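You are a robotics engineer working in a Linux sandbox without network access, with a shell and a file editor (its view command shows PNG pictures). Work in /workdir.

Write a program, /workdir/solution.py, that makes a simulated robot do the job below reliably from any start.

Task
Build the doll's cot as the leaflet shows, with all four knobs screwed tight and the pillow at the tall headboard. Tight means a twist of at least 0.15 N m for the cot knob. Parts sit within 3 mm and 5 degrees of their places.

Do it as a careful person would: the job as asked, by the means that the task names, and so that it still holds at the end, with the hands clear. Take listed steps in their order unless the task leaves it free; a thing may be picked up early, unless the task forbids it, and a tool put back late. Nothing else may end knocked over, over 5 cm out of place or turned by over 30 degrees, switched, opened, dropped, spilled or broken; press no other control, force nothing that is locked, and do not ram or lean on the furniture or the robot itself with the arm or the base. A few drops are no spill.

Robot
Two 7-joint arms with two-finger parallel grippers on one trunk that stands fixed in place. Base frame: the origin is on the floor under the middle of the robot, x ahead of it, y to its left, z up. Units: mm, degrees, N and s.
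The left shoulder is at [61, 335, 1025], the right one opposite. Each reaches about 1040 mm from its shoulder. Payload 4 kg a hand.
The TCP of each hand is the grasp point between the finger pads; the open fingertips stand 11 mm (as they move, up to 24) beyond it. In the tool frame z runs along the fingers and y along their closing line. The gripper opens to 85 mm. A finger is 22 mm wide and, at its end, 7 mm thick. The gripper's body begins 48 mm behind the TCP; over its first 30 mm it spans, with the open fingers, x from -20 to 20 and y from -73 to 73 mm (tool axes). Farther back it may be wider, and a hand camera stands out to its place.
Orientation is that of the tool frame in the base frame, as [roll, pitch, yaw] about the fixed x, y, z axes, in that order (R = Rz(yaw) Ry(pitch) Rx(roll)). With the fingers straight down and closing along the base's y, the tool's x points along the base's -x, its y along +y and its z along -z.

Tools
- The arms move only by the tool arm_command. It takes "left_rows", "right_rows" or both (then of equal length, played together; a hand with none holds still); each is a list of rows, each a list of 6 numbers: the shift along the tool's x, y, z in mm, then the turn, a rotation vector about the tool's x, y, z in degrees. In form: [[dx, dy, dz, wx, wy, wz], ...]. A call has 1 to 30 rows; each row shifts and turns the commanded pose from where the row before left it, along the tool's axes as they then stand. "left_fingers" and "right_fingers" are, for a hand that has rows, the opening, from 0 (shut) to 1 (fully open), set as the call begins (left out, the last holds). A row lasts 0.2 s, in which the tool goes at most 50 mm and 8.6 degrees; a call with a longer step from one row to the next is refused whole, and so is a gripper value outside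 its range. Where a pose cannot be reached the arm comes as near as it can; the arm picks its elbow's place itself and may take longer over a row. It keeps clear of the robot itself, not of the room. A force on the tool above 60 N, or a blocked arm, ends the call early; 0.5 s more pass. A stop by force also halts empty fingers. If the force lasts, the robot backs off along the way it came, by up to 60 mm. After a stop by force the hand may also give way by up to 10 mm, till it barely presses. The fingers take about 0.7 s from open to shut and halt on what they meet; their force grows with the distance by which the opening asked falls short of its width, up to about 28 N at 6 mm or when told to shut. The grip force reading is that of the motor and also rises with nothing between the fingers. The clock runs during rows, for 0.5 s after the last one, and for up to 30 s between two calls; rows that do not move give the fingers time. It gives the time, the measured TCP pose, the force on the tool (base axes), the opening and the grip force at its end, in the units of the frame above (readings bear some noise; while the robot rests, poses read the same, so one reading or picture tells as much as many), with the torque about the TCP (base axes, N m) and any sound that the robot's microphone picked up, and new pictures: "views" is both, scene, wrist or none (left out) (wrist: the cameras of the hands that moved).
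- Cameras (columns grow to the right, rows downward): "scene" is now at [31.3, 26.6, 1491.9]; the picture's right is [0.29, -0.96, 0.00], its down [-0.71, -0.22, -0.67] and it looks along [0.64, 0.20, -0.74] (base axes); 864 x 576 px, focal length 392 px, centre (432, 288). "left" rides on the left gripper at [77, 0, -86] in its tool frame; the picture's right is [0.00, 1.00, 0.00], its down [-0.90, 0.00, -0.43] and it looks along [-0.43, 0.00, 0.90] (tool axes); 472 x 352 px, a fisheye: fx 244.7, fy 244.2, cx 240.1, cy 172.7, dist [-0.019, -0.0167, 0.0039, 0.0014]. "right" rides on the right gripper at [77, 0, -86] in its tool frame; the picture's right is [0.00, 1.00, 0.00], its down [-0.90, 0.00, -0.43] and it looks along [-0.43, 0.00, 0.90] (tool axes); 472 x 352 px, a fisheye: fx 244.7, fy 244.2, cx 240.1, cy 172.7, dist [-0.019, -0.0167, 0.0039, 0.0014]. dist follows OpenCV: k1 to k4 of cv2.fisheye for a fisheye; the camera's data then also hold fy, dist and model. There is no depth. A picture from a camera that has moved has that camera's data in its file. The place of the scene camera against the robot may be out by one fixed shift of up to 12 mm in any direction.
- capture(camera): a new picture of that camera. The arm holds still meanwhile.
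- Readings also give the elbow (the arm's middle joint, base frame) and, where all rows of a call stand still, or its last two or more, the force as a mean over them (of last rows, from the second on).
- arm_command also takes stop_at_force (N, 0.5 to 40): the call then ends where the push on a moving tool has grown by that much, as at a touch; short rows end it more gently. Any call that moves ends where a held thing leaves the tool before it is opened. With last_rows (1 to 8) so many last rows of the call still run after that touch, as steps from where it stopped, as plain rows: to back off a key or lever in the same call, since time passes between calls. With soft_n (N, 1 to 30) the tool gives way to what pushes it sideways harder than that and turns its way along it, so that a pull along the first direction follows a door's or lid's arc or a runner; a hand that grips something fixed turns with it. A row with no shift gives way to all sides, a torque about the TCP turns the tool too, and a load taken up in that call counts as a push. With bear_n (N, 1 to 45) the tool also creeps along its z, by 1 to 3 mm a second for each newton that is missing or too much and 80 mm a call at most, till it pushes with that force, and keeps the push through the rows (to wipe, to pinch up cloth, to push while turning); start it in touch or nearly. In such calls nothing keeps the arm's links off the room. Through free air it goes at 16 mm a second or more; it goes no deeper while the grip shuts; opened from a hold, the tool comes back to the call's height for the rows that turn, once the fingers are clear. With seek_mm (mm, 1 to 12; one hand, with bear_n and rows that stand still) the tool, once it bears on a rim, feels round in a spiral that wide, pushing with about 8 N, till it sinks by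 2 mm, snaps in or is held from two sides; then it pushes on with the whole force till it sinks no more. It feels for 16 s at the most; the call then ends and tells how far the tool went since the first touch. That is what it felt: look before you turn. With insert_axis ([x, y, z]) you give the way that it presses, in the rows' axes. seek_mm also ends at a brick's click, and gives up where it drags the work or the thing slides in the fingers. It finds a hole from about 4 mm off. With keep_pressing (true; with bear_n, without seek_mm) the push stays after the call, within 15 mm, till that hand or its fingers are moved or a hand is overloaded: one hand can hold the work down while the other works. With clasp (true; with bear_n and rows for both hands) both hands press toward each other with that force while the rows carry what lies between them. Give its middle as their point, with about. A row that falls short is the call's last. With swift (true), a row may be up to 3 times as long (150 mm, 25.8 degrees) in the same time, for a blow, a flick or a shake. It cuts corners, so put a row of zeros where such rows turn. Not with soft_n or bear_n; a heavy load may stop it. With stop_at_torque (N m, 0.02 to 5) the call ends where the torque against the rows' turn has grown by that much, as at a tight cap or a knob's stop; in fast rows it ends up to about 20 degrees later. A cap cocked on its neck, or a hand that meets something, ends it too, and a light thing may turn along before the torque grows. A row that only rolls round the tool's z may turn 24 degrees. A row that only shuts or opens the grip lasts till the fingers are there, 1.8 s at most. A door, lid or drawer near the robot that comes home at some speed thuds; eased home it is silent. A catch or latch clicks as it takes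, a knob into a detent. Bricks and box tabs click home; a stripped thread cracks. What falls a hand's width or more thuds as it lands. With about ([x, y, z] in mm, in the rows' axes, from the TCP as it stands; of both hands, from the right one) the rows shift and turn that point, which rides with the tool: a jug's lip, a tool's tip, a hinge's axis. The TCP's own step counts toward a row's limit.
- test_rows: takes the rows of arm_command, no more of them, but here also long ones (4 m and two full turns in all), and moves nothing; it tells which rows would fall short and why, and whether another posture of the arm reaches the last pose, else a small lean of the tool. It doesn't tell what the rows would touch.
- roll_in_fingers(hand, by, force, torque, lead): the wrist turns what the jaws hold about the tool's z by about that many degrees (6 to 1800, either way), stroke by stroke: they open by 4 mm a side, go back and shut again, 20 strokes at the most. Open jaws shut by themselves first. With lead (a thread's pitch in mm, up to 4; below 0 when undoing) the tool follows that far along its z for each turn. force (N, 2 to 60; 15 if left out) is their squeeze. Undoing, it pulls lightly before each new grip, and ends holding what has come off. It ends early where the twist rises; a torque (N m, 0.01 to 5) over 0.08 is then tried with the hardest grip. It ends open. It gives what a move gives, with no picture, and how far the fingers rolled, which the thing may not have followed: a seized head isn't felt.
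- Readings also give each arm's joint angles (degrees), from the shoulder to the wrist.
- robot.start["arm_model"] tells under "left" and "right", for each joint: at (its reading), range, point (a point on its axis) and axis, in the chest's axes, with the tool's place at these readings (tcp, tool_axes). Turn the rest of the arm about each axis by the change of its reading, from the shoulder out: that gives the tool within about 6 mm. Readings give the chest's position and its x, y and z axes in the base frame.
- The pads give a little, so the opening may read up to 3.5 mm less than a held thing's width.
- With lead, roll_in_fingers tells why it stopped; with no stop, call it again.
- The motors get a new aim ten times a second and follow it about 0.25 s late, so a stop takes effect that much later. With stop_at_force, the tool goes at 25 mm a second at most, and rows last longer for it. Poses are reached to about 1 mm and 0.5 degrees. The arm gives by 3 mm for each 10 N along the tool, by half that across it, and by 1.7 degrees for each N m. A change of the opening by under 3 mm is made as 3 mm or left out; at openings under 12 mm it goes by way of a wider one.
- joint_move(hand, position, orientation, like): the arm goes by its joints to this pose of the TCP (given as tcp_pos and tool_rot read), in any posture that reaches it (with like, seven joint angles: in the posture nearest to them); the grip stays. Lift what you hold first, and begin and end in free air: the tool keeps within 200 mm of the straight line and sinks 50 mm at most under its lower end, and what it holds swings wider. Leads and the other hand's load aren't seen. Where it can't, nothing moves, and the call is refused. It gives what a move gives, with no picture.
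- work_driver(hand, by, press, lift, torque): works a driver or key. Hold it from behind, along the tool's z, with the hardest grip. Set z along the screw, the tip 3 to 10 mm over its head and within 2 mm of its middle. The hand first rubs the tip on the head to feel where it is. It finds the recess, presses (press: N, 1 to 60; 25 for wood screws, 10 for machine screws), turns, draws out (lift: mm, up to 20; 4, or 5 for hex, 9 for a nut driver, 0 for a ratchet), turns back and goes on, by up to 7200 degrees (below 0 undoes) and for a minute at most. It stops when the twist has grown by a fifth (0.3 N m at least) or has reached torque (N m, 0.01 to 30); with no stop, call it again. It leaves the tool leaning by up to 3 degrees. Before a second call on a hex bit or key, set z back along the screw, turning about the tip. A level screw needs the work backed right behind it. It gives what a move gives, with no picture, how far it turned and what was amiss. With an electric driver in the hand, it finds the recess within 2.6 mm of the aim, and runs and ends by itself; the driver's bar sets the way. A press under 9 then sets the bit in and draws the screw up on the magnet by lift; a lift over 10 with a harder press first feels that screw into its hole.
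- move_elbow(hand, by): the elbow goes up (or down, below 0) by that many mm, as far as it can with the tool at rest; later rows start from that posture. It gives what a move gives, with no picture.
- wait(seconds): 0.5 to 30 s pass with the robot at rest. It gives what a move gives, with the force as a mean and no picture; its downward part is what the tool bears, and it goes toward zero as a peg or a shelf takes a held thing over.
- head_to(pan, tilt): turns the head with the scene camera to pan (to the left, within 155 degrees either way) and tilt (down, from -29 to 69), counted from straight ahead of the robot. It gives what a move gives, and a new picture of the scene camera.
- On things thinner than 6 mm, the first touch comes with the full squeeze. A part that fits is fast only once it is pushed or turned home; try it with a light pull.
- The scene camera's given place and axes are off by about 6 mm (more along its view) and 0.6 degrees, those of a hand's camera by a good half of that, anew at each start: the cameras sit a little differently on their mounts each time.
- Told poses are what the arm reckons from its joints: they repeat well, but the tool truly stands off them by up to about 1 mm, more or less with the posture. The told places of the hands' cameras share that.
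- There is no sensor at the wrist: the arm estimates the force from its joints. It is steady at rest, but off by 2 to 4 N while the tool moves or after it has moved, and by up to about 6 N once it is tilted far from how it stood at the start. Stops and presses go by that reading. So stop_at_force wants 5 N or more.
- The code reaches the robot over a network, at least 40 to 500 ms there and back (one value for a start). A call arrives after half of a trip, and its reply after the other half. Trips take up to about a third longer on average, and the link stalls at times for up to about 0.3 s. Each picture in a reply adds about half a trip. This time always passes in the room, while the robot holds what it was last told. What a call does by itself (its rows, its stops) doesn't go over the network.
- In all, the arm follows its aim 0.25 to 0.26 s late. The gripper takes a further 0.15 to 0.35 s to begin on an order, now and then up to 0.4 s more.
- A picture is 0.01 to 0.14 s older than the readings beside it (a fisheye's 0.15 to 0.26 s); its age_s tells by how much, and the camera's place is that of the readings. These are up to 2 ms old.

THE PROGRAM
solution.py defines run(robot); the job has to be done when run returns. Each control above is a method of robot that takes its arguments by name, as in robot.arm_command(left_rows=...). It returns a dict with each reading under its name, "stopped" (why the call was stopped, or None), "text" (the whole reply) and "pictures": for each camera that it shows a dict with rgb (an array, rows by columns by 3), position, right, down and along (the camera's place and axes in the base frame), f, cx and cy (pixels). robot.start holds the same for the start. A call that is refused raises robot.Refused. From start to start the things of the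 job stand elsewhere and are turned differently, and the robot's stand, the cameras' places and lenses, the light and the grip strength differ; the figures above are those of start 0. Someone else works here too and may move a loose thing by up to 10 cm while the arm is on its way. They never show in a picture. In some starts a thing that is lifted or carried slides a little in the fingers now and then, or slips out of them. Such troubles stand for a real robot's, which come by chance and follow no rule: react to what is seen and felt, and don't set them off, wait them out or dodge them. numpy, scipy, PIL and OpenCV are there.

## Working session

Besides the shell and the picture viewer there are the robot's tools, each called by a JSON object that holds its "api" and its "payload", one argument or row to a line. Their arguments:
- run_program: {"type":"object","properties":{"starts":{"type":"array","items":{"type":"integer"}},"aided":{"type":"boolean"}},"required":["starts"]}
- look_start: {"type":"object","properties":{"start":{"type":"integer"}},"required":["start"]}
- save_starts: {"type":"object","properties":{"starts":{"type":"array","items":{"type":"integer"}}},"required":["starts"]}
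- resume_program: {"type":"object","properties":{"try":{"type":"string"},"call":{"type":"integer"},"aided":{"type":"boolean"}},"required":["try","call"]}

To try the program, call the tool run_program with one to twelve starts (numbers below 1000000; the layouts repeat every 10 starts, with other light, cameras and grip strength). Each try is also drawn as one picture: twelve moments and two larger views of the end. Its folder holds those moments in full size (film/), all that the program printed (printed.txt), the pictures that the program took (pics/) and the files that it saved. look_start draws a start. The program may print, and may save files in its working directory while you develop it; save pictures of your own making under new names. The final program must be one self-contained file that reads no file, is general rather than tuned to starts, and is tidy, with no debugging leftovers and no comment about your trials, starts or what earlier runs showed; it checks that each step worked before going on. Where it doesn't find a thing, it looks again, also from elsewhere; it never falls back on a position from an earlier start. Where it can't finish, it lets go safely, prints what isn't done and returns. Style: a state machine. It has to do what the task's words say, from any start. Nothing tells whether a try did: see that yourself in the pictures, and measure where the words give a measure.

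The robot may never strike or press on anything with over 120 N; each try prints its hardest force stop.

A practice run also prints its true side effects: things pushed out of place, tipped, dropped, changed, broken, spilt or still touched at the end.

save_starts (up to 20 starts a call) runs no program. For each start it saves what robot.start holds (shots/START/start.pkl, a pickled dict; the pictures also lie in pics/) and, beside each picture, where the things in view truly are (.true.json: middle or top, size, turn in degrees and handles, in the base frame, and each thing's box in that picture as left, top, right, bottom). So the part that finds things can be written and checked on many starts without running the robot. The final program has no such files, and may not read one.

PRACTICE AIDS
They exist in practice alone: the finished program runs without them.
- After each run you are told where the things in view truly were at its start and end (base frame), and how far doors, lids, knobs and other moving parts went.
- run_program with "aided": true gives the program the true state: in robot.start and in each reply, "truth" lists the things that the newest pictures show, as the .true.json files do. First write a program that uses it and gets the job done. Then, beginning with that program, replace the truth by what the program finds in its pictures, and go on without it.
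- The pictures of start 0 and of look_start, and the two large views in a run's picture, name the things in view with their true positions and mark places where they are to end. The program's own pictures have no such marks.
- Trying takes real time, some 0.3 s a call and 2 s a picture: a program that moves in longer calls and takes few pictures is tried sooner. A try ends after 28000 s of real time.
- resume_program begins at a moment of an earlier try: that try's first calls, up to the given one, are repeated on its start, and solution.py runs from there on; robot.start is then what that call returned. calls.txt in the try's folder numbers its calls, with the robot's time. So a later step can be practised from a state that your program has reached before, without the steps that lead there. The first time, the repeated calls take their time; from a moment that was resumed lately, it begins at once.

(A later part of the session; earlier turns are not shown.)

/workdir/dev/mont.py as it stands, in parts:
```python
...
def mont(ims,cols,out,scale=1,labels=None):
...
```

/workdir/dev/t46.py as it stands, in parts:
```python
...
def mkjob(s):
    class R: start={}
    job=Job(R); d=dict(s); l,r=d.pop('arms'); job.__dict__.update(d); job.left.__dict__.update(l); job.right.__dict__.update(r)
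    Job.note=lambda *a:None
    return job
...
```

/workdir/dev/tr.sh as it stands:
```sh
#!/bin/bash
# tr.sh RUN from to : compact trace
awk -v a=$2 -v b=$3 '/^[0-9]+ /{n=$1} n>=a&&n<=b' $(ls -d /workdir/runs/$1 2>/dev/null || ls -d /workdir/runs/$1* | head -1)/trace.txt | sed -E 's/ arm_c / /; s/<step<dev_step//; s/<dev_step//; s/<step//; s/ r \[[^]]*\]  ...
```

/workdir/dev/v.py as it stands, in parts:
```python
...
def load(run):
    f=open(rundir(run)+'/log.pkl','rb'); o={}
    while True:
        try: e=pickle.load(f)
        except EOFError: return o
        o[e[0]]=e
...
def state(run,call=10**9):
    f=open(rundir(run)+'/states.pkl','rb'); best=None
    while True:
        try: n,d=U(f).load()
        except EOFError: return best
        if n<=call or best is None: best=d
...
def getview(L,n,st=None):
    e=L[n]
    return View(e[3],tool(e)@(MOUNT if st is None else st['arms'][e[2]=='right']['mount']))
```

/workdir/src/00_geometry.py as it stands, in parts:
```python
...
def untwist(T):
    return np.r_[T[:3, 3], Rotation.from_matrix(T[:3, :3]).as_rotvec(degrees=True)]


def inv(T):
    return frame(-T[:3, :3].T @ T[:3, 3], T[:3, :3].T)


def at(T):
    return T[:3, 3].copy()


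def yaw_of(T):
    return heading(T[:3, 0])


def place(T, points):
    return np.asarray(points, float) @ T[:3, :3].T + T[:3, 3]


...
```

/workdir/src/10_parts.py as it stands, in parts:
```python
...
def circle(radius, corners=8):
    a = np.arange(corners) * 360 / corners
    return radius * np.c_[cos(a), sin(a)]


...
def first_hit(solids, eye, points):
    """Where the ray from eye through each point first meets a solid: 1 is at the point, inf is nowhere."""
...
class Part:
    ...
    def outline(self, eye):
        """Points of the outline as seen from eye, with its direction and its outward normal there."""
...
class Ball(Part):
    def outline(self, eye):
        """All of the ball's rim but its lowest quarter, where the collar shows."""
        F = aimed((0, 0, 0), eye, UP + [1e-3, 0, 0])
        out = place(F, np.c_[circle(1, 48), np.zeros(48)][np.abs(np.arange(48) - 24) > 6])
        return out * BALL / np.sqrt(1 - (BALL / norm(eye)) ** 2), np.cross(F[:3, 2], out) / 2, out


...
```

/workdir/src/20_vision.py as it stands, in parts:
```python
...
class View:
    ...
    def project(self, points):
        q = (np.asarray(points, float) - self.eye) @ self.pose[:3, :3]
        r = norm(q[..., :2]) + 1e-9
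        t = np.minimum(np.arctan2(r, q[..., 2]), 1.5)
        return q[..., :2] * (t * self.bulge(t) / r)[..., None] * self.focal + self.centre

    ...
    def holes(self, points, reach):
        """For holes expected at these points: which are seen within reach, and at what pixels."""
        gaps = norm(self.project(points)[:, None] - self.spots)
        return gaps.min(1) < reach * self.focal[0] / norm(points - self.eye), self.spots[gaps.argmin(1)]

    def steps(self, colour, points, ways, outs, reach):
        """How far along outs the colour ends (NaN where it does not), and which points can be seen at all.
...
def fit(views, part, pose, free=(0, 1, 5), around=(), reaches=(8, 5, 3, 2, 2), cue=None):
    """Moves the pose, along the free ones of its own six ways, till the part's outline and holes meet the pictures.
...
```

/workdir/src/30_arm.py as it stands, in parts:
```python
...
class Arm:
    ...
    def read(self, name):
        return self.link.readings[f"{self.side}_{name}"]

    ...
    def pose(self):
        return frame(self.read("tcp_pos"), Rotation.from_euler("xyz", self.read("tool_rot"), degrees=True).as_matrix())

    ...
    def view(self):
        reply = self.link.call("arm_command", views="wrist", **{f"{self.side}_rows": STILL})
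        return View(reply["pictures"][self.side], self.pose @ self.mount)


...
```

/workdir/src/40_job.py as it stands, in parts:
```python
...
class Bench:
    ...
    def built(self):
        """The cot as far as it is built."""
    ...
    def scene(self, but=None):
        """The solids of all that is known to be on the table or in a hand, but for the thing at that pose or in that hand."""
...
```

{"api": "run_program", "payload": {
  "starts": [40,47,48,45,46,49,50,51,52,53,54,56],
  "aided": true
}}

```text
start 40: the program ran to its end; ended at 2101 s after 944 calls; force stops 0; side effects: none; picture: runs/040_start40/film.png
truly, at the start (base frame, mm): cot base middle [803.0, 255.0, 764.0], turned -98.0 degrees; cot headboard middle [749.0, 549.0, 748.0], turned -168.0 degrees; cot footboard middle [829.0, -23.0, 748.0], turned -147.0 degrees; cot spindle middle [580.0, 565.0, 798.0], turned -90.0 degrees; cot spindle middle [580.0, 525.0, 798.0], turned -90.0 degrees; cot spindle middle [580.0, 485.0, 798.0], turned -90.0 degrees; cot spindle middle [580.0, 445.0, 798.0], turned -90.0 degrees; cot spindle middle [620.0, 565.0, 798.0], turned -90.0 degrees; cot spindle middle [620.0, 525.0, 798.0], turned -90.0 degrees; cot spindle middle [620.0, 485.0, 798.0], turned -90.0 degrees; cot spindle middle [620.0, 445.0, 798.0], turned -90.0 degrees; cot rail middle [555.0, 241.0, 747.0], turned -78.0 degrees; cot rail middle [632.0, 232.0, 747.0], turned 95.0 degrees; cot pillow middle [641.0, -93.0, 751.0], turned -64.0 degrees; cot knob middle [538.0, 73.0, 754.0], turned 165.0 degrees; cot knob middle [556.0, -6.0, 754.0], turned -109.0 degrees
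truly, at the end (base frame, mm): cot base middle [620.0, 266.0, 764.0], turned -89.0 degrees; cot headboard middle [623.0, 144.0, 828.0], turned -89.0 degrees; cot footboard middle [617.0, 388.0, 820.0], turned 91.0 degrees; cot spindle middle [552.0, 337.0, 814.0], turned -89.0 degrees; cot spindle middle [554.0, 241.0, 814.0], turned -88.0 degrees; cot spindle middle [684.0, 339.0, 814.0], turned -88.0 degrees; cot spindle middle [686.0, 243.0, 814.0], turned -88.0 degrees; cot spindle middle [553.0, 289.0, 814.0], turned -89.0 degrees; cot spindle middle [555.0, 193.0, 814.0], turned -88.0 degrees; cot spindle middle [685.0, 291.0, 814.0], turned -89.0 degrees; cot spindle middle [687.0, 195.0, 814.0], turned -89.0 degrees; cot rail middle [686.0, 267.0, 864.0], turned 91.0 degrees; cot rail middle [553.0, 265.0, 864.0], turned -89.0 degrees; cot pillow middle [620.0, 183.0, 799.0], turned -89.0 degrees; cot knob middle [551.0, 386.0, 886.0], turned -172.0 degrees; cot knob middle [683.0, 389.0, 886.0], turned -117.0 degrees
END []

start 47: the program ran to its end; ended at 2056 s after 990 calls; force stops 0; side effects: none; picture: runs/040_start47/film.png
truly, at the start (base frame, mm): cot base middle [807.0, 230.0, 764.0], turned 98.0 degrees; cot headboard middle [752.0, 539.0, 748.0], turned -165.0 degrees; cot footboard middle [823.0, -25.0, 748.0], turned -154.0 degrees; cot spindle middle [580.0, 565.0, 798.0], turned -90.0 degrees; cot spindle middle [580.0, 525.0, 798.0], turned -90.0 degrees; cot spindle middle [580.0, 485.0, 798.0], turned -90.0 degrees; cot spindle middle [580.0, 445.0, 798.0], turned -90.0 degrees; cot spindle middle [620.0, 565.0, 798.0], turned -90.0 degrees; cot spindle middle [620.0, 525.0, 798.0], turned -90.0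 degrees; cot spindle middle [620.0, 485.0, 798.0], turned -90.0 degrees; cot spindle middle [620.0, 445.0, 798.0], turned -90.0 degrees; cot rail middle [535.0, 215.0, 747.0], turned -89.0 degrees; cot rail middle [577.0, 261.0, 747.0], turned -93.0 degrees; cot pillow middle [652.0, -94.0, 751.0], turned 44.0 degrees; cot knob middle [643.0, 18.0, 754.0], turned -72.0 degrees; cot knob middle [572.0, -35.0, 754.0], turned -175.0 degrees
truly, at the end (base frame, mm): cot base middle [620.0, 266.0, 764.0], turned 92.0 degrees; cot headboard middle [623.0, 144.0, 828.0], turned -88.0 degrees; cot footboard middle [616.0, 387.0, 820.0], turned 92.0 degrees; cot spindle middle [552.0, 335.0, 814.0], turned -89.0 degrees; cot spindle middle [555.0, 239.0, 814.0], turned -89.0 degrees; cot spindle middle [684.0, 340.0, 814.0], turned -88.0 degrees; cot spindle middle [686.0, 244.0, 814.0], turned -88.0 degrees; cot spindle middle [553.0, 287.0, 814.0], turned -88.0 degrees; cot spindle middle [557.0, 192.0, 814.0], turned -88.0 degrees; cot spindle middle [685.0, 292.0, 814.0], turned -88.0 degrees; cot spindle middle [688.0, 196.0, 814.0], turned -88.0 degrees; cot rail middle [685.0, 267.0, 864.0], turned 92.0 degrees; cot rail middle [554.0, 263.0, 864.0], turned 92.0 degrees; cot pillow middle [622.0, 181.0, 799.0], turned 92.0 degrees; cot knob middle [557.0, 142.0, 886.0], turned -80.0 degrees; cot knob middle [682.0, 389.0, 886.0], turned 160.0 degrees
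END []

start 48: the program ran to its end; ended at 2722 s after 1160 calls; force stops 0; side effects: none; picture: runs/040_start48/film.png
truly, at the start (base frame, mm): cot base middle [789.0, 234.0, 764.0], turned 0.0 degrees; cot headboard middle [765.0, 527.0, 748.0], turned -150.0 degrees; cot footboard middle [818.0, 42.0, 748.0], turned -159.0 degrees; cot spindle middle [580.0, 565.0, 798.0], turned -90.0 degrees; cot spindle middle [580.0, 525.0, 798.0], turned -90.0 degrees; cot spindle middle [580.0, 485.0, 798.0], turned -90.0 degrees; cot spindle middle [580.0, 445.0, 798.0], turned -90.0 degrees; cot spindle middle [620.0, 565.0, 798.0], turned -90.0 degrees; cot spindle middle [620.0, 525.0, 798.0], turned -90.0 degrees; cot spindle middle [620.0, 485.0, 798.0], turned -90.0 degrees; cot spindle middle [620.0, 445.0, 798.0], turned -90.0 degrees; cot rail middle [563.0, 265.0, 747.0], turned 95.0 degrees; cot rail middle [609.0, 224.0, 747.0], turned -91.0 degrees; cot pillow middle [600.0, -58.0, 751.0], turned -93.0 degrees; cot knob middle [589.0, 0.0, 754.0], turned -66.0 degrees; cot knob middle [650.0, 121.0, 754.0], turned 167.0 degrees
truly, at the end (base frame, mm): cot base middle [619.0, 266.0, 764.0], turned -89.0 degrees; cot headboard middle [621.0, 144.0, 828.0], turned -89.0 degrees; cot footboard middle [618.0, 388.0, 820.0], turned 91.0 degrees; cot spindle middle [553.0, 337.0, 814.0], turned -89.0 degrees; cot spindle middle [554.0, 241.0, 814.0], turned -90.0 degrees; cot spindle middle [685.0, 339.0, 814.0], turned -90.0 degrees; cot spindle middle [685.0, 243.0, 814.0], turned -89.0 degrees; cot spindle middle [554.0, 289.0, 814.0], turned -89.0 degrees; cot spindle middle [554.0, 193.0, 814.0], turned -89.0 degrees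; cot spindle middle [685.0, 291.0, 814.0], turned -89.0 degrees; cot spindle middle [686.0, 195.0, 814.0], turned -89.0 degrees; cot rail middle [553.0, 265.0, 864.0], turned -89.0 degrees; cot rail middle [685.0, 267.0, 864.0], turned 91.0 degrees; cot pillow middle [620.0, 182.0, 799.0], turned -89.0 degrees; cot knob middle [555.0, 143.0, 886.0], turned -23.0 degrees; cot knob middle [684.0, 389.0, 886.0], turned 159.0 degrees
[195 421.2] TROUBLE set_board the headboard does not go into its place
[221 473.1] TROUBLE set_board the headboard does not go into its place
[243 521.1] TROUBLE set_board the headboard does not go into its place
[268 574.0] TROUBLE set_board the headboard does not go into its place
[291 625.3] TROUBLE set_board the headboard does not go into its place
[316 678.4] TROUBLE set_board the headboard does not go into its place
[342 732.4] TROUBLE set_board the headboard does not go into its place
END []

start 45: the program ran to its end; ended at 2315 s after 1002 calls; force stops 0; side effects: none; picture: runs/040_start45/film.png
truly, at the start (base frame, mm): cot base middle [776.0, 226.0, 764.0], turned -87.0 degrees; cot headboard middle [776.0, 521.0, 748.0], turned 159.0 degrees; cot footboard middle [737.0, -38.0, 748.0], turned -161.0 degrees; cot spindle middle [580.0, 565.0, 798.0], turned -90.0 degrees; cot spindle middle [580.0, 525.0, 798.0], turned -90.0 degrees; cot spindle middle [580.0, 485.0, 798.0], turned -90.0 degrees; cot spindle middle [580.0, 445.0, 798.0], turned -90.0 degrees; cot spindle middle [620.0, 565.0, 798.0], turned -90.0 degrees; cot spindle middle [620.0, 525.0, 798.0], turned -90.0 degrees; cot spindle middle [620.0, 485.0, 798.0], turned -90.0 degrees; cot spindle middle [620.0, 445.0, 798.0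], turned -90.0 degrees; cot rail middle [531.0, 296.0, 747.0], turned -91.0 degrees; cot rail middle [651.0, 307.0, 747.0], turned -92.0 degrees; cot pillow middle [585.0, -81.0, 751.0], turned 114.0 degrees; cot knob middle [566.0, 80.0, 754.0], turned -162.0 degrees; cot knob middle [543.0, 4.0, 754.0], turned 177.0 degrees
truly, at the end (base frame, mm): cot base middle [620.0, 265.0, 764.0], turned -88.0 degrees; cot headboard middle [624.0, 143.0, 828.0], turned -88.0 degrees; cot footboard middle [616.0, 386.0, 820.0], turned 92.0 degrees; cot spindle middle [553.0, 335.0, 814.0], turned -88.0 degrees; cot spindle middle [555.0, 239.0, 814.0], turned -88.0 degrees; cot spindle middle [685.0, 338.0, 814.0], turned -88.0 degrees; cot spindle middle [687.0, 243.0, 814.0], turned -88.0 degrees; cot spindle middle [554.0, 287.0, 814.0], turned -89.0 degrees; cot spindle middle [557.0, 191.0, 814.0], turned -88.0 degrees; cot spindle middle [686.0, 291.0, 814.0], turned -88.0 degrees; cot spindle middle [689.0, 195.0, 814.0], turned -88.0 degrees; cot rail middle [554.0, 262.0, 864.0], turned 92.0 degrees; cot rail middle [686.0, 266.0, 864.0], turned 92.0 degrees; cot pillow middle [622.0, 181.0, 799.0], turned 92.0 degrees; cot knob middle [690.0, 145.0, 886.0], turned 70.0 degrees; cot knob middle [550.0, 384.0, 886.0], turned 160.0 degrees
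[834 1893.8] TROUBLE set_knob the knob does not go into its place
END []

start 46: the program ran to its end; ended at 2388 s after 1034 calls; force stops 0; side effects: none; picture: runs/040_start46/film.png
truly, at the start (base frame, mm): cot base middle [779.0, 288.0, 764.0], turned 2.0 degrees; cot headboard middle [736.0, 548.0, 748.0], turned 168.0 degrees; cot footboard middle [809.0, -13.0, 748.0], turned -162.0 degrees; cot spindle middle [580.0, 565.0, 798.0], turned -90.0 degrees; cot spindle middle [580.0, 525.0, 798.0], turned -90.0 degrees; cot spindle middle [580.0, 485.0, 798.0], turned -90.0 degrees; cot spindle middle [580.0, 445.0, 798.0], turned -90.0 degrees; cot spindle middle [620.0, 565.0, 798.0], turned -90.0 degrees; cot spindle middle [620.0, 525.0, 798.0], turned -90.0 degrees; cot spindle middle [620.0, 485.0, 798.0], turned -90.0 degrees; cot spindle middle [620.0, 445.0, 798.0], turned -90.0 degrees; cot rail middle [533.0, 266.0, 747.0], turned -91.0 degrees; cot rail middle [599.0, 286.0, 747.0], turned -82.0 degrees; cot pillow middle [644.0, -87.0, 751.0], turned -179.0 degrees; cot knob middle [616.0, 0.0, 754.0], turned -24.0 degrees; cot knob middle [542.0, 33.0, 754.0], turned -62.0 degrees
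truly, at the end (base frame, mm): cot base middle [616.0, 265.0, 764.0], turned -89.0 degrees; cot headboard middle [618.0, 142.0, 828.0], turned -89.0 degrees; cot footboard middle [614.0, 386.0, 820.0], turned 91.0 degrees; cot spindle middle [550.0, 336.0, 814.0], turned -89.0 degrees; cot spindle middle [551.0, 240.0, 814.0], turned -89.0 degrees; cot spindle middle [682.0, 337.0, 814.0], turned -89.0 degrees; cot spindle middle [683.0, 241.0, 814.0], turned -89.0 degrees; cot spindle middle [550.0, 287.0, 814.0], turned -89.0 degrees; cot spindle middle [551.0, 191.0, 814.0], turned -89.0 degrees; cot spindle middle [682.0, 289.0, 814.0], turned -89.0 degrees; cot spindle middle [684.0, 193.0, 814.0], turned -89.0 degrees; cot rail middle [682.0, 264.0, 864.0], turned 91.0 degrees; cot rail middle [550.0, 263.0, 864.0], turned -89.0 degrees; cot pillow middle [616.0, 181.0, 799.0], turned -89.0 degrees; cot knob middle [684.0, 143.0, 886.0], turned -51.0 degrees; cot knob middle [548.0, 385.0, 886.0], turned -78.0 degrees
[55 134.6] TROUBLE clear_way the fingers met something over the rail
[621 1295.1] TROUBLE set_knob the knob does not go into its place
END []

start 49: the program ran to its end; ended at 2125 s after 1070 calls; force stops 0; side effects: none; picture: runs/040_start49/film.png
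truly, at the start (base frame, mm): cot base middle [739.0, 268.0, 764.0], turned -89.0 degrees; cot headboard middle [811.0, 508.0, 748.0], turned -171.0 degrees; cot footboard middle [826.0, -28.0, 748.0], turned -177.0 degrees; cot spindle middle [580.0, 565.0, 798.0], turned -90.0 degrees; cot spindle middle [580.0, 525.0, 798.0], turned -90.0 degrees; cot spindle middle [580.0, 485.0, 798.0], turned -90.0 degrees; cot spindle middle [580.0, 445.0, 798.0], turned -90.0 degrees; cot spindle middle [620.0, 565.0, 798.0], turned -90.0 degrees; cot spindle middle [620.0, 525.0, 798.0], turned -90.0 degrees; cot spindle middle [620.0, 485.0, 798.0], turned -90.0 degrees; cot spindle middle [620.0, 445.0, 798.0], turned -90.0 degrees; cot rail middle [550.0, 259.0, 747.0], turned -81.0 degrees; cot rail middle [632.0, 143.0, 747.0], turned -90.0 degrees; cot pillow middle [564.0, -94.0, 751.0], turned 42.0 degrees; cot knob middle [550.0, 63.0, 754.0], turned -166.0 degrees; cot knob middle [689.0, -53.0, 754.0], turned -93.0 degrees
truly, at the end (base frame, mm): cot base middle [618.0, 264.0, 764.0], turned -89.0 degrees; cot headboard middle [620.0, 142.0, 828.0], turned -90.0 degrees; cot footboard middle [617.0, 386.0, 820.0], turned 91.0 degrees; cot spindle middle [552.0, 288.0, 814.0], turned -79.0 degrees; cot spindle middle [553.0, 191.0, 814.0], turned -89.0 degrees; cot spindle middle [684.0, 289.0, 814.0], turned -89.0 degrees; cot spindle middle [685.0, 193.0, 814.0], turned -90.0 degrees; cot spindle middle [553.0, 239.0, 814.0], turned -89.0 degrees; cot spindle middle [684.0, 337.0, 814.0], turned -62.0 degrees; cot spindle middle [685.0, 241.0, 814.0], turned -90.0 degrees; cot spindle middle [552.0, 336.0, 814.0], turned -90.0 degrees; cot rail middle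 [553.0, 264.0, 864.0], turned 90.0 degrees; cot rail middle [685.0, 265.0, 864.0], turned -90.0 degrees; cot pillow middle [564.0, -94.0, 751.0], turned 42.0 degrees; cot knob middle [551.0, 385.0, 886.0], turned -143.0 degrees; cot knob middle [683.0, 387.0, 886.0], turned -112.0 degrees
[186 336.1] LOST spindle [619.7 446.4 755.5]
[188 337.4] TROUBLE fetch_spindle the grip does not hold
[615 1147.9] TROUBLE set_knob the knob does not go into its place
[933 1879.1] TROUBLE set_knob the cot has moved
[952 1913.0] TROUBLE set_knob the cot does not stay where it was seen
[971 1946.0] TROUBLE set_knob the cot does not stay where it was seen
[990 1979.7] TROUBLE set_knob the cot does not stay where it was seen
[1009 2013.1] TROUBLE set_knob the cot does not stay where it was seen
[1028 2046.1] TROUBLE set_knob the cot does not stay where it was seen
[1050 2084.2] TROUBLE set_knob the cot has moved
[1060 2100.6] TROUBLE set_knob the cot has moved
END ['knobs (1)', 'pillow (1)']

start 50: the program ran to its end; ended at 1987 s after 950 calls; force stops 0; side effects: none; picture: runs/040_start50/film.png
truly, at the start (base frame, mm): cot base middle [803.0, 255.0, 764.0], turned -98.0 degrees; cot headboard middle [749.0, 549.0, 748.0], turned -168.0 degrees; cot footboard middle [829.0, -23.0, 748.0], turned -147.0 degrees; cot spindle middle [580.0, 565.0, 798.0], turned -90.0 degrees; cot spindle middle [580.0, 525.0, 798.0], turned -90.0 degrees; cot spindle middle [580.0, 485.0, 798.0], turned -90.0 degrees; cot spindle middle [580.0, 445.0, 798.0], turned -90.0 degrees; cot spindle middle [620.0, 565.0, 798.0], turned -90.0 degrees; cot spindle middle [620.0, 525.0, 798.0], turned -90.0 degrees; cot spindle middle [620.0, 485.0, 798.0], turned -90.0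 degrees; cot spindle middle [620.0, 445.0, 798.0], turned -90.0 degrees; cot rail middle [555.0, 241.0, 747.0], turned -78.0 degrees; cot rail middle [632.0, 232.0, 747.0], turned 95.0 degrees; cot pillow middle [641.0, -93.0, 751.0], turned -64.0 degrees; cot knob middle [538.0, 73.0, 754.0], turned 165.0 degrees; cot knob middle [556.0, -6.0, 754.0], turned -109.0 degrees
truly, at the end (base frame, mm): cot base middle [627.0, 270.0, 764.0], turned -93.0 degrees; cot headboard middle [620.0, 148.0, 828.0], turned -94.0 degrees; cot footboard middle [634.0, 392.0, 820.0], turned 86.0 degrees; cot spindle middle [566.0, 346.0, 814.0], turned -93.0 degrees; cot spindle middle [560.0, 250.0, 814.0], turned -94.0 degrees; cot spindle middle [697.0, 338.0, 814.0], turned -94.0 degrees; cot spindle middle [692.0, 242.0, 814.0], turned -94.0 degrees; cot spindle middle [563.0, 298.0, 814.0], turned -94.0 degrees; cot spindle middle [557.0, 202.0, 814.0], turned -94.0 degrees; cot spindle middle [694.0, 290.0, 814.0], turned -94.0 degrees; cot spindle middle [689.0, 194.0, 814.0], turned -94.0 degrees; cot rail middle [693.0, 265.0, 864.0], turned 86.0 degrees; cot rail middle [561.0, 274.0, 864.0], turned -93.0 degrees; cot pillow middle [622.0, 187.0, 799.0], turned -93.0 degrees; cot knob middle [568.0, 396.0, 886.0], turned -179.0 degrees; cot knob middle [700.0, 388.0, 886.0], turned -139.0 degrees
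[773 1595.4] TROUBLE set_knob the knob does not go into its place
END []

start 51: the program ran to its end; ended at 2415 s after 1097 calls; force stops 0; side effects: none; picture: runs/040_start51/film.png
truly, at the start (base frame, mm): cot base middle [735.0, 249.0, 764.0], turned -91.0 degrees; cot headboard middle [775.0, 521.0, 748.0], turned -176.0 degrees; cot footboard middle [764.0, -11.0, 748.0], turned 153.0 degrees; cot spindle middle [580.0, 565.0, 798.0], turned -90.0 degrees; cot spindle middle [580.0, 525.0, 798.0], turned -90.0 degrees; cot spindle middle [580.0, 485.0, 798.0], turned -90.0 degrees; cot spindle middle [580.0, 445.0, 798.0], turned -90.0 degrees; cot spindle middle [620.0, 565.0, 798.0], turned -90.0 degrees; cot spindle middle [620.0, 525.0, 798.0], turned -90.0 degrees; cot spindle middle [620.0, 485.0, 798.0], turned -90.0 degrees; cot spindle middle [620.0, 445.0, 798.0], turned -90.0 degrees; cot rail middle [575.0, 248.0, 747.0], turned -91.0 degrees; cot rail middle [616.0, 248.0, 747.0], turned -93.0 degrees; cot pillow middle [601.0, -153.0, 751.0], turned 114.0 degrees; cot knob middle [598.0, -7.0, 754.0], turned -113.0 degrees; cot knob middle [535.0, 69.0, 754.0], turned -106.0 degrees
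truly, at the end (base frame, mm): cot base middle [617.0, 266.0, 764.0], turned -88.0 degrees; cot headboard middle [621.0, 144.0, 828.0], turned -89.0 degrees; cot footboard middle [613.0, 388.0, 820.0], turned 92.0 degrees; cot spindle middle [550.0, 336.0, 814.0], turned -89.0 degrees; cot spindle middle [552.0, 240.0, 814.0], turned -88.0 degrees; cot spindle middle [681.0, 340.0, 814.0], turned -89.0 degrees; cot spindle middle [684.0, 244.0, 814.0], turned -90.0 degrees; cot spindle middle [551.0, 288.0, 814.0], turned -88.0 degrees; cot spindle middle [554.0, 192.0, 814.0], turned -88.0 degrees; cot spindle middle [683.0, 292.0, 814.0], turned -90.0 degrees; cot spindle middle [686.0, 196.0, 814.0], turned -89.0 degrees; cot rail middle [551.0, 265.0, 864.0], turned 92.0 degrees; cot rail middle [683.0, 268.0, 864.0], turned 92.0 degrees; cot pillow middle [618.0, 183.0, 799.0], turned 92.0 degrees; cot knob middle [679.0, 390.0, 886.0], turned -141.0 degrees; cot knob middle [547.0, 386.0, 886.0], turned -84.0 degrees
[415 779.6] TROUBLE set_rail the rail does not go into its place
[453 848.2] TROUBLE set_rail the rail does not go into its place
[494 919.4] TROUBLE set_rail the rail does not go into its place
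END []

start 52: the program ran to its end; ended at 2113 s after 991 calls; force stops 0; side effects: none; picture: runs/040_start52/film.png
truly, at the start (base frame, mm): cot base middle [734.0, 256.0, 764.0], turned -94.0 degrees; cot headboard middle [771.0, 552.0, 748.0], turned -174.0 degrees; cot footboard middle [893.0, -17.0, 748.0], turned -147.0 degrees; cot spindle middle [580.0, 565.0, 798.0], turned -90.0 degrees; cot spindle middle [580.0, 525.0, 798.0], turned -90.0 degrees; cot spindle middle [580.0, 485.0, 798.0], turned -90.0 degrees; cot spindle middle [580.0, 445.0, 798.0], turned -90.0 degrees; cot spindle middle [620.0, 565.0, 798.0], turned -90.0 degrees; cot spindle middle [620.0, 525.0, 798.0], turned -90.0 degrees; cot spindle middle [620.0, 485.0, 798.0], turned -90.0 degrees; cot spindle middle [620.0, 445.0, 798.0], turned -90.0 degrees; cot rail middle [564.0, 210.0, 747.0], turned -98.0 degrees; cot rail middle [620.0, 250.0, 747.0], turned -90.0 degrees; cot pillow middle [650.0, -159.0, 751.0], turned 13.0 degrees; cot knob middle [635.0, -49.0, 754.0], turned -161.0 degrees; cot knob middle [580.0, 0.0, 754.0], turned -7.0 degrees
truly, at the end (base frame, mm): cot base middle [620.0, 267.0, 764.0], turned -89.0 degrees; cot headboard middle [622.0, 145.0, 828.0], turned -89.0 degrees; cot footboard middle [617.0, 389.0, 820.0], turned 91.0 degrees; cot spindle middle [553.0, 338.0, 814.0], turned -89.0 degrees; cot spindle middle [554.0, 242.0, 814.0], turned -89.0 degrees; cot spindle middle [685.0, 340.0, 814.0], turned -89.0 degrees; cot spindle middle [686.0, 244.0, 814.0], turned -59.0 degrees; cot spindle middle [554.0, 290.0, 814.0], turned -89.0 degrees; cot spindle middle [555.0, 194.0, 814.0], turned -89.0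 degrees; cot spindle middle [685.0, 292.0, 814.0], turned -109.0 degrees; cot spindle middle [687.0, 196.0, 814.0], turned -87.0 degrees; cot rail middle [554.0, 266.0, 864.0], turned 91.0 degrees; cot rail middle [686.0, 268.0, 864.0], turned 91.0 degrees; cot pillow middle [620.0, 182.0, 799.0], turned -89.0 degrees; cot knob middle [556.0, 144.0, 886.0], turned -172.0 degrees; cot knob middle [551.0, 388.0, 886.0], turned -22.0 degrees
[134 259.1] TROUBLE fetch_board the left hand was stopped: stopped in row 2 (left hand): the held thing left the tool; the commanded pose is now the measured one
[135 260.6] LOST headboard [713.99 546.11 776.67]
END []

start 53: the program ran to its end; ended at 2028 s after 963 calls; force stops 0; side effects: none; picture: runs/040_start53/film.png
truly, at the start (base frame, mm): cot base middle [780.0, 239.0, 764.0], turned 2.0 degrees; cot headboard middle [816.0, 544.0, 748.0], turned -172.0 degrees; cot footboard middle [803.0, 3.0, 748.0], turned -152.0 degrees; cot spindle middle [580.0, 565.0, 798.0], turned -90.0 degrees; cot spindle middle [580.0, 525.0, 798.0], turned -90.0 degrees; cot spindle middle [580.0, 485.0, 798.0], turned -90.0 degrees; cot spindle middle [580.0, 445.0, 798.0], turned -90.0 degrees; cot spindle middle [620.0, 565.0, 798.0], turned -90.0 degrees; cot spindle middle [620.0, 525.0, 798.0], turned -90.0 degrees; cot spindle middle [620.0, 485.0, 798.0], turned -90.0 degrees; cot spindle middle [620.0, 445.0, 798.0], turned -90.0 degrees; cot rail middle [545.0, 230.0, 747.0], turned -82.0 degrees; cot rail middle [609.0, 260.0, 747.0], turned -87.0 degrees; cot pillow middle [588.0, -109.0, 751.0], turned -98.0 degrees; cot knob middle [686.0, 117.0, 754.0], turned 94.0 degrees; cot knob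 middle [569.0, 38.0, 754.0], turned 47.0 degrees
truly, at the end (base frame, mm): cot base middle [623.0, 268.0, 764.0], turned -89.0 degrees; cot headboard middle [624.0, 146.0, 828.0], turned -89.0 degrees; cot footboard middle [621.0, 390.0, 820.0], turned 91.0 degrees; cot spindle middle [557.0, 340.0, 814.0], turned -89.0 degrees; cot spindle middle [557.0, 243.0, 814.0], turned -89.0 degrees; cot spindle middle [689.0, 341.0, 814.0], turned -90.0 degrees; cot spindle middle [689.0, 244.0, 814.0], turned -89.0 degrees; cot spindle middle [557.0, 292.0, 814.0], turned -89.0 degrees; cot spindle middle [558.0, 195.0, 814.0], turned -90.0 degrees; cot spindle middle [688.0, 293.0, 814.0], turned -89.0 degrees; cot spindle middle [690.0, 197.0, 814.0], turned -89.0 degrees; cot rail middle [557.0, 267.0, 864.0], turned 91.0 degrees; cot rail middle [689.0, 269.0, 864.0], turned 91.0 degrees; cot pillow middle [623.0, 185.0, 799.0], turned -90.0 degrees; cot knob middle [687.0, 391.0, 886.0], turned 45.0 degrees; cot knob middle [555.0, 389.0, 886.0], turned 75.0 degrees
[801 1651.8] TROUBLE set_knob the cot has moved
END []

start 54: the program ran to its end; ended at 2461 s after 1076 calls; force stops 0; side effects: none; picture: runs/040_start54/film.png
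truly, at the start (base frame, mm): cot base middle [762.0, 248.0, 764.0], turned 72.0 degrees; cot headboard middle [780.0, 531.0, 748.0], turned 176.0 degrees; cot footboard middle [830.0, -10.0, 748.0], turned -178.0 degrees; cot spindle middle [580.0, 565.0, 798.0], turned -90.0 degrees; cot spindle middle [580.0, 525.0, 798.0], turned -90.0 degrees; cot spindle middle [580.0, 485.0, 798.0], turned -90.0 degrees; cot spindle middle [580.0, 445.0, 798.0], turned -90.0 degrees; cot spindle middle [620.0, 565.0, 798.0], turned -90.0 degrees; cot spindle middle [620.0, 525.0, 798.0], turned -90.0 degrees; cot spindle middle [620.0, 485.0, 798.0], turned -90.0 degrees; cot spindle middle [620.0, 445.0, 798.0], turned -90.0 degrees; cot rail middle [554.0, 271.0, 747.0], turned -78.0 degrees; cot rail middle [620.0, 250.0, 747.0], turned -90.0 degrees; cot pillow middle [574.0, -70.0, 751.0], turned 100.0 degrees; cot knob middle [565.0, 71.0, 754.0], turned -98.0 degrees; cot knob middle [614.0, 37.0, 754.0], turned -172.0 degrees
truly, at the end (base frame, mm): cot base middle [623.0, 264.0, 764.0], turned 93.0 degrees; cot headboard middle [630.0, 142.0, 828.0], turned -87.0 degrees; cot footboard middle [616.0, 386.0, 820.0], turned 93.0 degrees; cot spindle middle [556.0, 284.0, 814.0], turned -57.0 degrees; cot spindle middle [562.0, 188.0, 814.0], turned -70.0 degrees; cot spindle middle [685.0, 340.0, 814.0], turned -55.0 degrees; cot spindle middle [690.0, 244.0, 814.0], turned -87.0 degrees; cot spindle middle [559.0, 236.0, 814.0], turned -87.0 degrees; cot spindle middle [553.0, 332.0, 814.0], turned -86.0 degrees; cot spindle middle [688.0, 292.0, 814.0], turned -87.0 degrees; cot spindle middle [694.0, 196.0, 814.0], turned -87.0 degrees; cot rail middle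 [689.0, 268.0, 864.0], turned 93.0 degrees; cot rail middle [558.0, 260.0, 864.0], turned 93.0 degrees; cot pillow middle [628.0, 181.0, 799.0], turned 95.0 degrees; cot knob middle [550.0, 382.0, 886.0], turned -76.0 degrees; cot knob middle [565.0, 139.0, 886.0], turned 160.0 degrees
[135 288.9] TROUBLE hand_over the left hand was stopped: stopped in row 5 (left hand): the held thing left the tool; the commanded pose is now the measured one
[136 290.6] LOST headboard [723.62 535.68 918.45]
[300 584.4] LOST spindle [619.4  524.04 756.4 ]
[302 586.3] TROUBLE fetch_spindle the grip does not hold
[868 1965.9] TROUBLE set_knob the cot does not stay where it was seen
[879 1986.5] TROUBLE set_knob the cot has moved
[893 2014.8] TROUBLE set_knob the cot has moved
[903 2034.2] TROUBLE set_knob the cot has moved
END []

start 56: the program ran to its end; ended at 2133 s after 978 calls; force stops 0; side effects: none; picture: runs/040_start56/film.png
truly, at the start (base frame, mm): cot base middle [779.0, 288.0, 764.0], turned 2.0 degrees; cot headboard middle [736.0, 548.0, 748.0], turned 168.0 degrees; cot footboard middle [809.0, -13.0, 748.0], turned -162.0 degrees; cot spindle middle [580.0, 565.0, 798.0], turned -90.0 degrees; cot spindle middle [580.0, 525.0, 798.0], turned -90.0 degrees; cot spindle middle [580.0, 485.0, 798.0], turned -90.0 degrees; cot spindle middle [580.0, 445.0, 798.0], turned -90.0 degrees; cot spindle middle [620.0, 565.0, 798.0], turned -90.0 degrees; cot spindle middle [620.0, 525.0, 798.0], turned -90.0 degrees; cot spindle middle [620.0, 485.0, 798.0], turned -90.0 degrees; cot spindle middle [620.0, 445.0, 798.0], turned -90.0 degrees; cot rail middle [533.0, 266.0, 747.0], turned -91.0 degrees; cot rail middle [599.0, 286.0, 747.0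], turned -82.0 degrees; cot pillow middle [644.0, -87.0, 751.0], turned -179.0 degrees; cot knob middle [616.0, 0.0, 754.0], turned -24.0 degrees; cot knob middle [542.0, 33.0, 754.0], turned -62.0 degrees
truly, at the end (base frame, mm): cot base middle [621.0, 263.0, 764.0], turned -87.0 degrees; cot headboard middle [627.0, 141.0, 828.0], turned -87.0 degrees; cot footboard middle [615.0, 385.0, 820.0], turned 93.0 degrees; cot spindle middle [552.0, 332.0, 814.0], turned -87.0 degrees; cot spindle middle [556.0, 236.0, 814.0], turned -87.0 degrees; cot spindle middle [684.0, 338.0, 814.0], turned -87.0 degrees; cot spindle middle [689.0, 242.0, 814.0], turned -87.0 degrees; cot spindle middle [555.0, 284.0, 814.0], turned -87.0 degrees; cot spindle middle [559.0, 188.0, 814.0], turned -87.0 degrees; cot spindle middle [686.0, 290.0, 814.0], turned -88.0 degrees; cot spindle middle [691.0, 194.0, 814.0], turned -87.0 degrees; cot rail middle [555.0, 260.0, 864.0], turned 93.0 degrees; cot rail middle [687.0, 266.0, 864.0], turned 93.0 degrees; cot pillow middle [625.0, 178.0, 799.0], turned -86.0 degrees; cot knob middle [693.0, 144.0, 886.0], turned -28.0 degrees; cot knob middle [549.0, 382.0, 886.0], turned -66.0 degrees
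[563 1095.2] TROUBLE set_knob the knob does not go into its place
END []
```

```bash
cd /workdir && dev/tr.sh 040_start49 922 945 200 | grep -v "move<settle" | sed -E 's/ j \[[^]]*\]//; s/(spin|knob|pill|rail|head|foot)\([^)]*\)@[-0-9.]+\/[0-9]+ ?//g' | awk '/fit cot/{c++; if(c>2) next} !/fit cot/{c=0} {print}' | head -50
```

```text
922 1859.1 l view<look<find_cot<check_cot<hover<plug<set_knob {'views': 'wrist'} p [615.5, 264.6, 1068.0] F [0.7, -0.6, 0.2] op 24.1 26.6  
     truth base(618,264,764)@-89.0/0 spin(553
     fit cot s=0.26 at [619.89 236.46 772.32] yaw 90.35 d [-2.26  8.68  0.    0.    0.    0.35]
     fit cot s=0.27 at [619.88 233.04 772.32] yaw 90.36 d [-5.69 -0.31  0.    0.    0.    0.36]
923 1862.6 l move<travel<hover<plug<set_knob  p [686.7, 171.3, 921.7] F [-0.3, -0.2, 1.0] op 24.1 27.1  
924 1863.3 l view<hover<plug<set_knob {'views': 'wrist'} p [686.3, 171.5, 920.9] F [-0.8, -0.3, -0.1] op 24.1 27.2  
     truth base(618,264,764)@-89.0/0 spin(553
     fit cot s=0.41 at [619.12 265.09 772.32] yaw 90.54 d [-0.08  0.45  0.    0.    0.    0.03]
925 1865.7 l move<travel<look<find_cot<check_cot<hover<plug  p [615.9, 266.3, 1068.0] F [0.5, -1.3, 0.4] op 24.1 26.9  
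926 1866.5 l view<look<find_cot<check_cot<hover<plug<set_knob {'views': 'wrist'} p [616.1, 266.1, 1067.7] F [0.5, -1.3, 0.4] op 24.1 26.9  
     truth base(618,264,764)@-89.0/0 spin(553
     fit cot s=0.72 at [619.31 265.52 772.32] yaw 90.53 d [24.34  9.26  0.    0.    0.    0.53]
     fit cot s=0.26 at [619.67 232.83 772.32] yaw 90.51 d [-8.34 -0.1   0.    0.    0.    0.51]
927 1870.0 l move<travel<hover<plug<set_knob  p [686.7, 171.2, 921.9] F [0.3, 1.2, 1.5] op 24.1 26.3  
928 1870.8 l view<hover<plug<set_knob {'views': 'wrist'} p [686.3, 171.2, 921.4] F [0.1, 1.8, 1.3] op 24.1 27.3  
     truth base(618,264,764)@-89.0/0 spin(553
     fit cot s=0.57 at [619.07 264.75 772.32] yaw 90.42 d [-0.77  0.25  0.    0.    0.   -0.11]
930 1875.2 l slide<feel<plug<set_knob {'stop_at_force': 7} p [685.9, 171.5, 900.5] F [0.0, -0.2, 2.9] op 24.1 26.6 stopped in row 13 (left hand): the force on the tool c
  ## knob slid -0.2
931 1876.0 l view<plug<set_knob {'views': 'wrist'} p [686.0, 171.5, 900.5] F [0.2, -0.3, 2.4] op 24.1 26.5  
     truth base(618,264,764)@-89.0/0 spin(553
     fit knob s=0.85 at [686.92 171.44 888.32] yaw 0.50 d [ 1.16  0.   -0.    0.    0.    0.  ]
  ## knob in hand [ 1.16  0.   -0.    0.    0.    0.  ] 0.85
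     fit cot s=0.38 at [619.24 265.06 772.32] yaw 90.65 d [ 0.31 -0.17  0.    0.    0.    0.23]
932 1878.3 l move<travel<look<find_cot<check_cot<plug<set_knob  p [615.6, 264.8, 1068.2] F [-0.2, -0.2, 1.4] op 24.1 27.2  
933 1879.1 l view<look<find_cot<check_cot<plug<set_knob {'views': 'wrist'} p [615.9, 265.0, 1067.9] F [-0.3, -0.1, 1.1] op 24.1 27.2  
     truth base(618,264,764)@-89.0/0 spin(553
     fit cot s=0.29 at [620.08 238.89 772.32] yaw 90.18 d [0.14 7.99 0.   0.   0.   0.18]
     fit cot s=0.35 at [619.83 217.87 772.32] yaw 90.03 d [-20.87  -0.76   0.     0.     0.     0.03]
  ## TROUBLE set_knob the cot has moved
  ## == recover
934 1881.8 l recover  p [615.9, 265.0, 1068.0] F [-0.3, -0.1, 1.0] op 24.1 27.1  
935 1883.2 r recover  p [440.4, -329.5, 1080.0] F [-0.2, 3.0, -1.6] op 40.9 0.1  
936 1884.5 r grip<recover {'fingers': 0.6458823529411765} p [440.4, -329.4, 1080.0] F [-0.2, 3.0, -1.5] op 54.8 0.0  
  ## == set_knob
937 1886.7 l move<travel<hover<plug<set_knob  p [686.0, 171.6, 920.3] F [-0.5, -1.2, 0.2] op 24.1 26.9  
938 1887.5 l view<hover<plug<set_knob {'views': 'wrist'} p [685.3, 171.8, 920.9] F [-0.9, -0.5, 0.4] op 24.1 26.8  
     truth base(618,264,764)@-89.0/0 spin(553
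     fit cot s=0.42 at [618.88 264.84 772.32] yaw 90.65 d [-0.37  0.42  0.    0.    0.    0.11]
939 1889.8 l move<travel<look<find_cot<check_cot<hover<plug  p [614.4, 264.9, 1068.3] F [0.2, 0.2, 0.7] op 24.1 27.1  
940 1890.6 l view<look<find_cot<check_cot<hover<plug<set_knob {'views': 'wrist'} p [614.6, 264.8, 1067.9] F [0.3, 0.2, 0.7] op 24.1 26.6  
     truth base(618,264,764)@-89.0/0 spin(553
     fit cot s=0.72 at [619.34 265.36 772.32] yaw 90.47 d [24.15  8.96  0.    0.    0.    0.47]
     fit cot s=0.29 at [619.57 232.87 772.32] yaw 90.55 d [-8.35 -0.27  0.    0.    0.    0.55]
941 1894.2 l move<travel<hover<plug<set_knob  p [687.0, 172.2, 921.9] F [-0.1, 0.5, 1.0] op 24.1 26.6  
942 1895.0 l view<hover<plug<set_knob {'views': 'wrist'} p [686.7, 172.3, 921.4] F [0.3, 0.2, 0.1] op 24.1 27.3  
     truth base(618,264,764)@-89.0/0 spin(553
     fit cot s=0.44 at [619.29 264.97 772.32] yaw 90.43 d [-0.44  0.03  0.    0.    0.   -0.07]
943 1897.3 l move<travel<look<find_cot<check_cot<hover<plug  p [615.6, 264.9, 1068.2] F [-1.7, -0.8, -1.0] op 24.1 26.6  
944 1898.1 l view<look<find_cot<check_cot<hover<plug<set_knob {'views': 'wrist'} p [615.5, 265.0, 1068.3] F [-1.9, -0.8, -1.0] op 24.1 27.0  
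```

```bash
cd /workdir && cat > dev/t47.py <<'E'
exec(open('/workdir/dev/t46.py').read().split("if __name__")[0])
def detail(view,part,pose,around,reach=2,S=2):
    im=cv2.resize(np.ascontiguousarray(view.rgb[:,:,::-1]),None,fx=S,fy=S,interpolation=cv2.INTER_CUBIC)
    alike=[s for s in around if s.colour in (part.colour,'blue')]
    R,eye=pose[:3,:3],place(inv(pose),view.eye); p,way,out=part.outline(eye)
    shown=np.isinf(first_hit(alike,view.eye,place(pose,p+3*out)))
    for side in (-2,2): shown&=first_hit(around,view.eye,place(pose,p+side*out))>0.98
    p,way,out=p[shown],way[shown],out[shown]
    gap,clear=view.steps(part.colour,place(pose,p),way@R.T,out@R.T,reach)
    for u,g,c in zip(view.project(place(pose,p)),gap,clear):
        col=(128,128,128) if not c else (0,0,255) if np.isnan(g) else (0,255,0) if abs(g)<1.3 else (0,200,255)
        cv2.circle(im,tuple(np.int32((u+.5)*S)),2,col,-1)
    seen,sp=view.holes(place(pose,part.holes),reach)
    for u,s in zip(view.project(place(pose,part.holes)),seen): cv2.circle(im,tuple(np.int32((u+.5)*S)),4,(255,0,0) if s else (255,0,255),1)
    return im
if __name__=='__main__':
    ims=[]
    for a in sys.argv[1:]:
        run,n=a.split(':'); n=int(n); L=load(run); st=state(run,n); job=mkjob(st)
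        job.link.readings=L[n][4]
        v=getview(L,n,st); around=job.scene(but=job.cot)
        T,s=fit([v],job.built(),job.cot,around=around); print(a,round(s,2),untwist(inv(job.cot)@T),[(t['centre'],t['yaw']) for t in L[n][5] if 'base' in t['name']],at(T),yaw_of(T))
        ims.append(detail(v,job.built(),T,around))
    mont(ims,2,'/workdir/pics/m.png',0.85)
E
grep -n "TROUBLE" -B22 runs/040_start54/trace.txt | grep "view<.*set_knob" | cut -c1-90 | tail -8; grep -n "TROUBLE" -B26 runs/040_start53/trace.txt | grep "view<.*set_knob" | cut -c1-90 | tail -3; python dev/t47.py 040_start49:938 040_start49:931 040_start53:799 040_start54:877
```

```text
1324-866 1962.2 l arm_c view<hover<plug<set_knob<step<dev_step {'views': 'wrist'} p [696.1
1328-868 1965.9 l arm_c view<look<find_cot<check_cot<hover<plug<set_knob {'views': 'wrist'
1366-879 1986.5 l arm_c view<look<find_cot<check_cot<plug<set_knob<step {'views': 'wrist'}
1426-893 2014.8 l arm_c view<look<find_cot<check_cot<plug<set_knob<step {'views': 'wrist'}
1463-903 2034.2 l arm_c view<look<find_cot<check_cot<plug<set_knob<step {'views': 'wrist'}
1142-799 1648.7 l arm_c view<plug<set_knob<step<dev_step {'views': 'wrist'} p [690.1, 175.
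1148-801 1651.8 l arm_c view<look<find_cot<check_cot<plug<set_knob<step {'views': 'wrist'}
040_start49:938 0.42 [-0.37  0.42  0.    0.    0.    0.11] [([618.0, 264.0, 764.0], -89.0)] [618.88 264.84 772.32] 90.64759654675028
040_start49:931 0.38 [-0.89  1.21  0.    0.    0.   -0.32] [([618.0, 264.0, 764.0], -89.0)] [619.23 265.08 772.32] 90.58623856140667
040_start53:799 0.48 [0.07 1.94 0.   0.   0.   0.42] [([621.0, 267.0, 764.0], -88.0)] [619.98 266.87 772.22] 92.01988187938335
040_start54:877 0.4 [-0.71  0.63  0.    0.    0.    0.01] [([623.0, 264.0, 764.0], 93.0)] [623.31 263.92 772.24] 93.32644238029967
```

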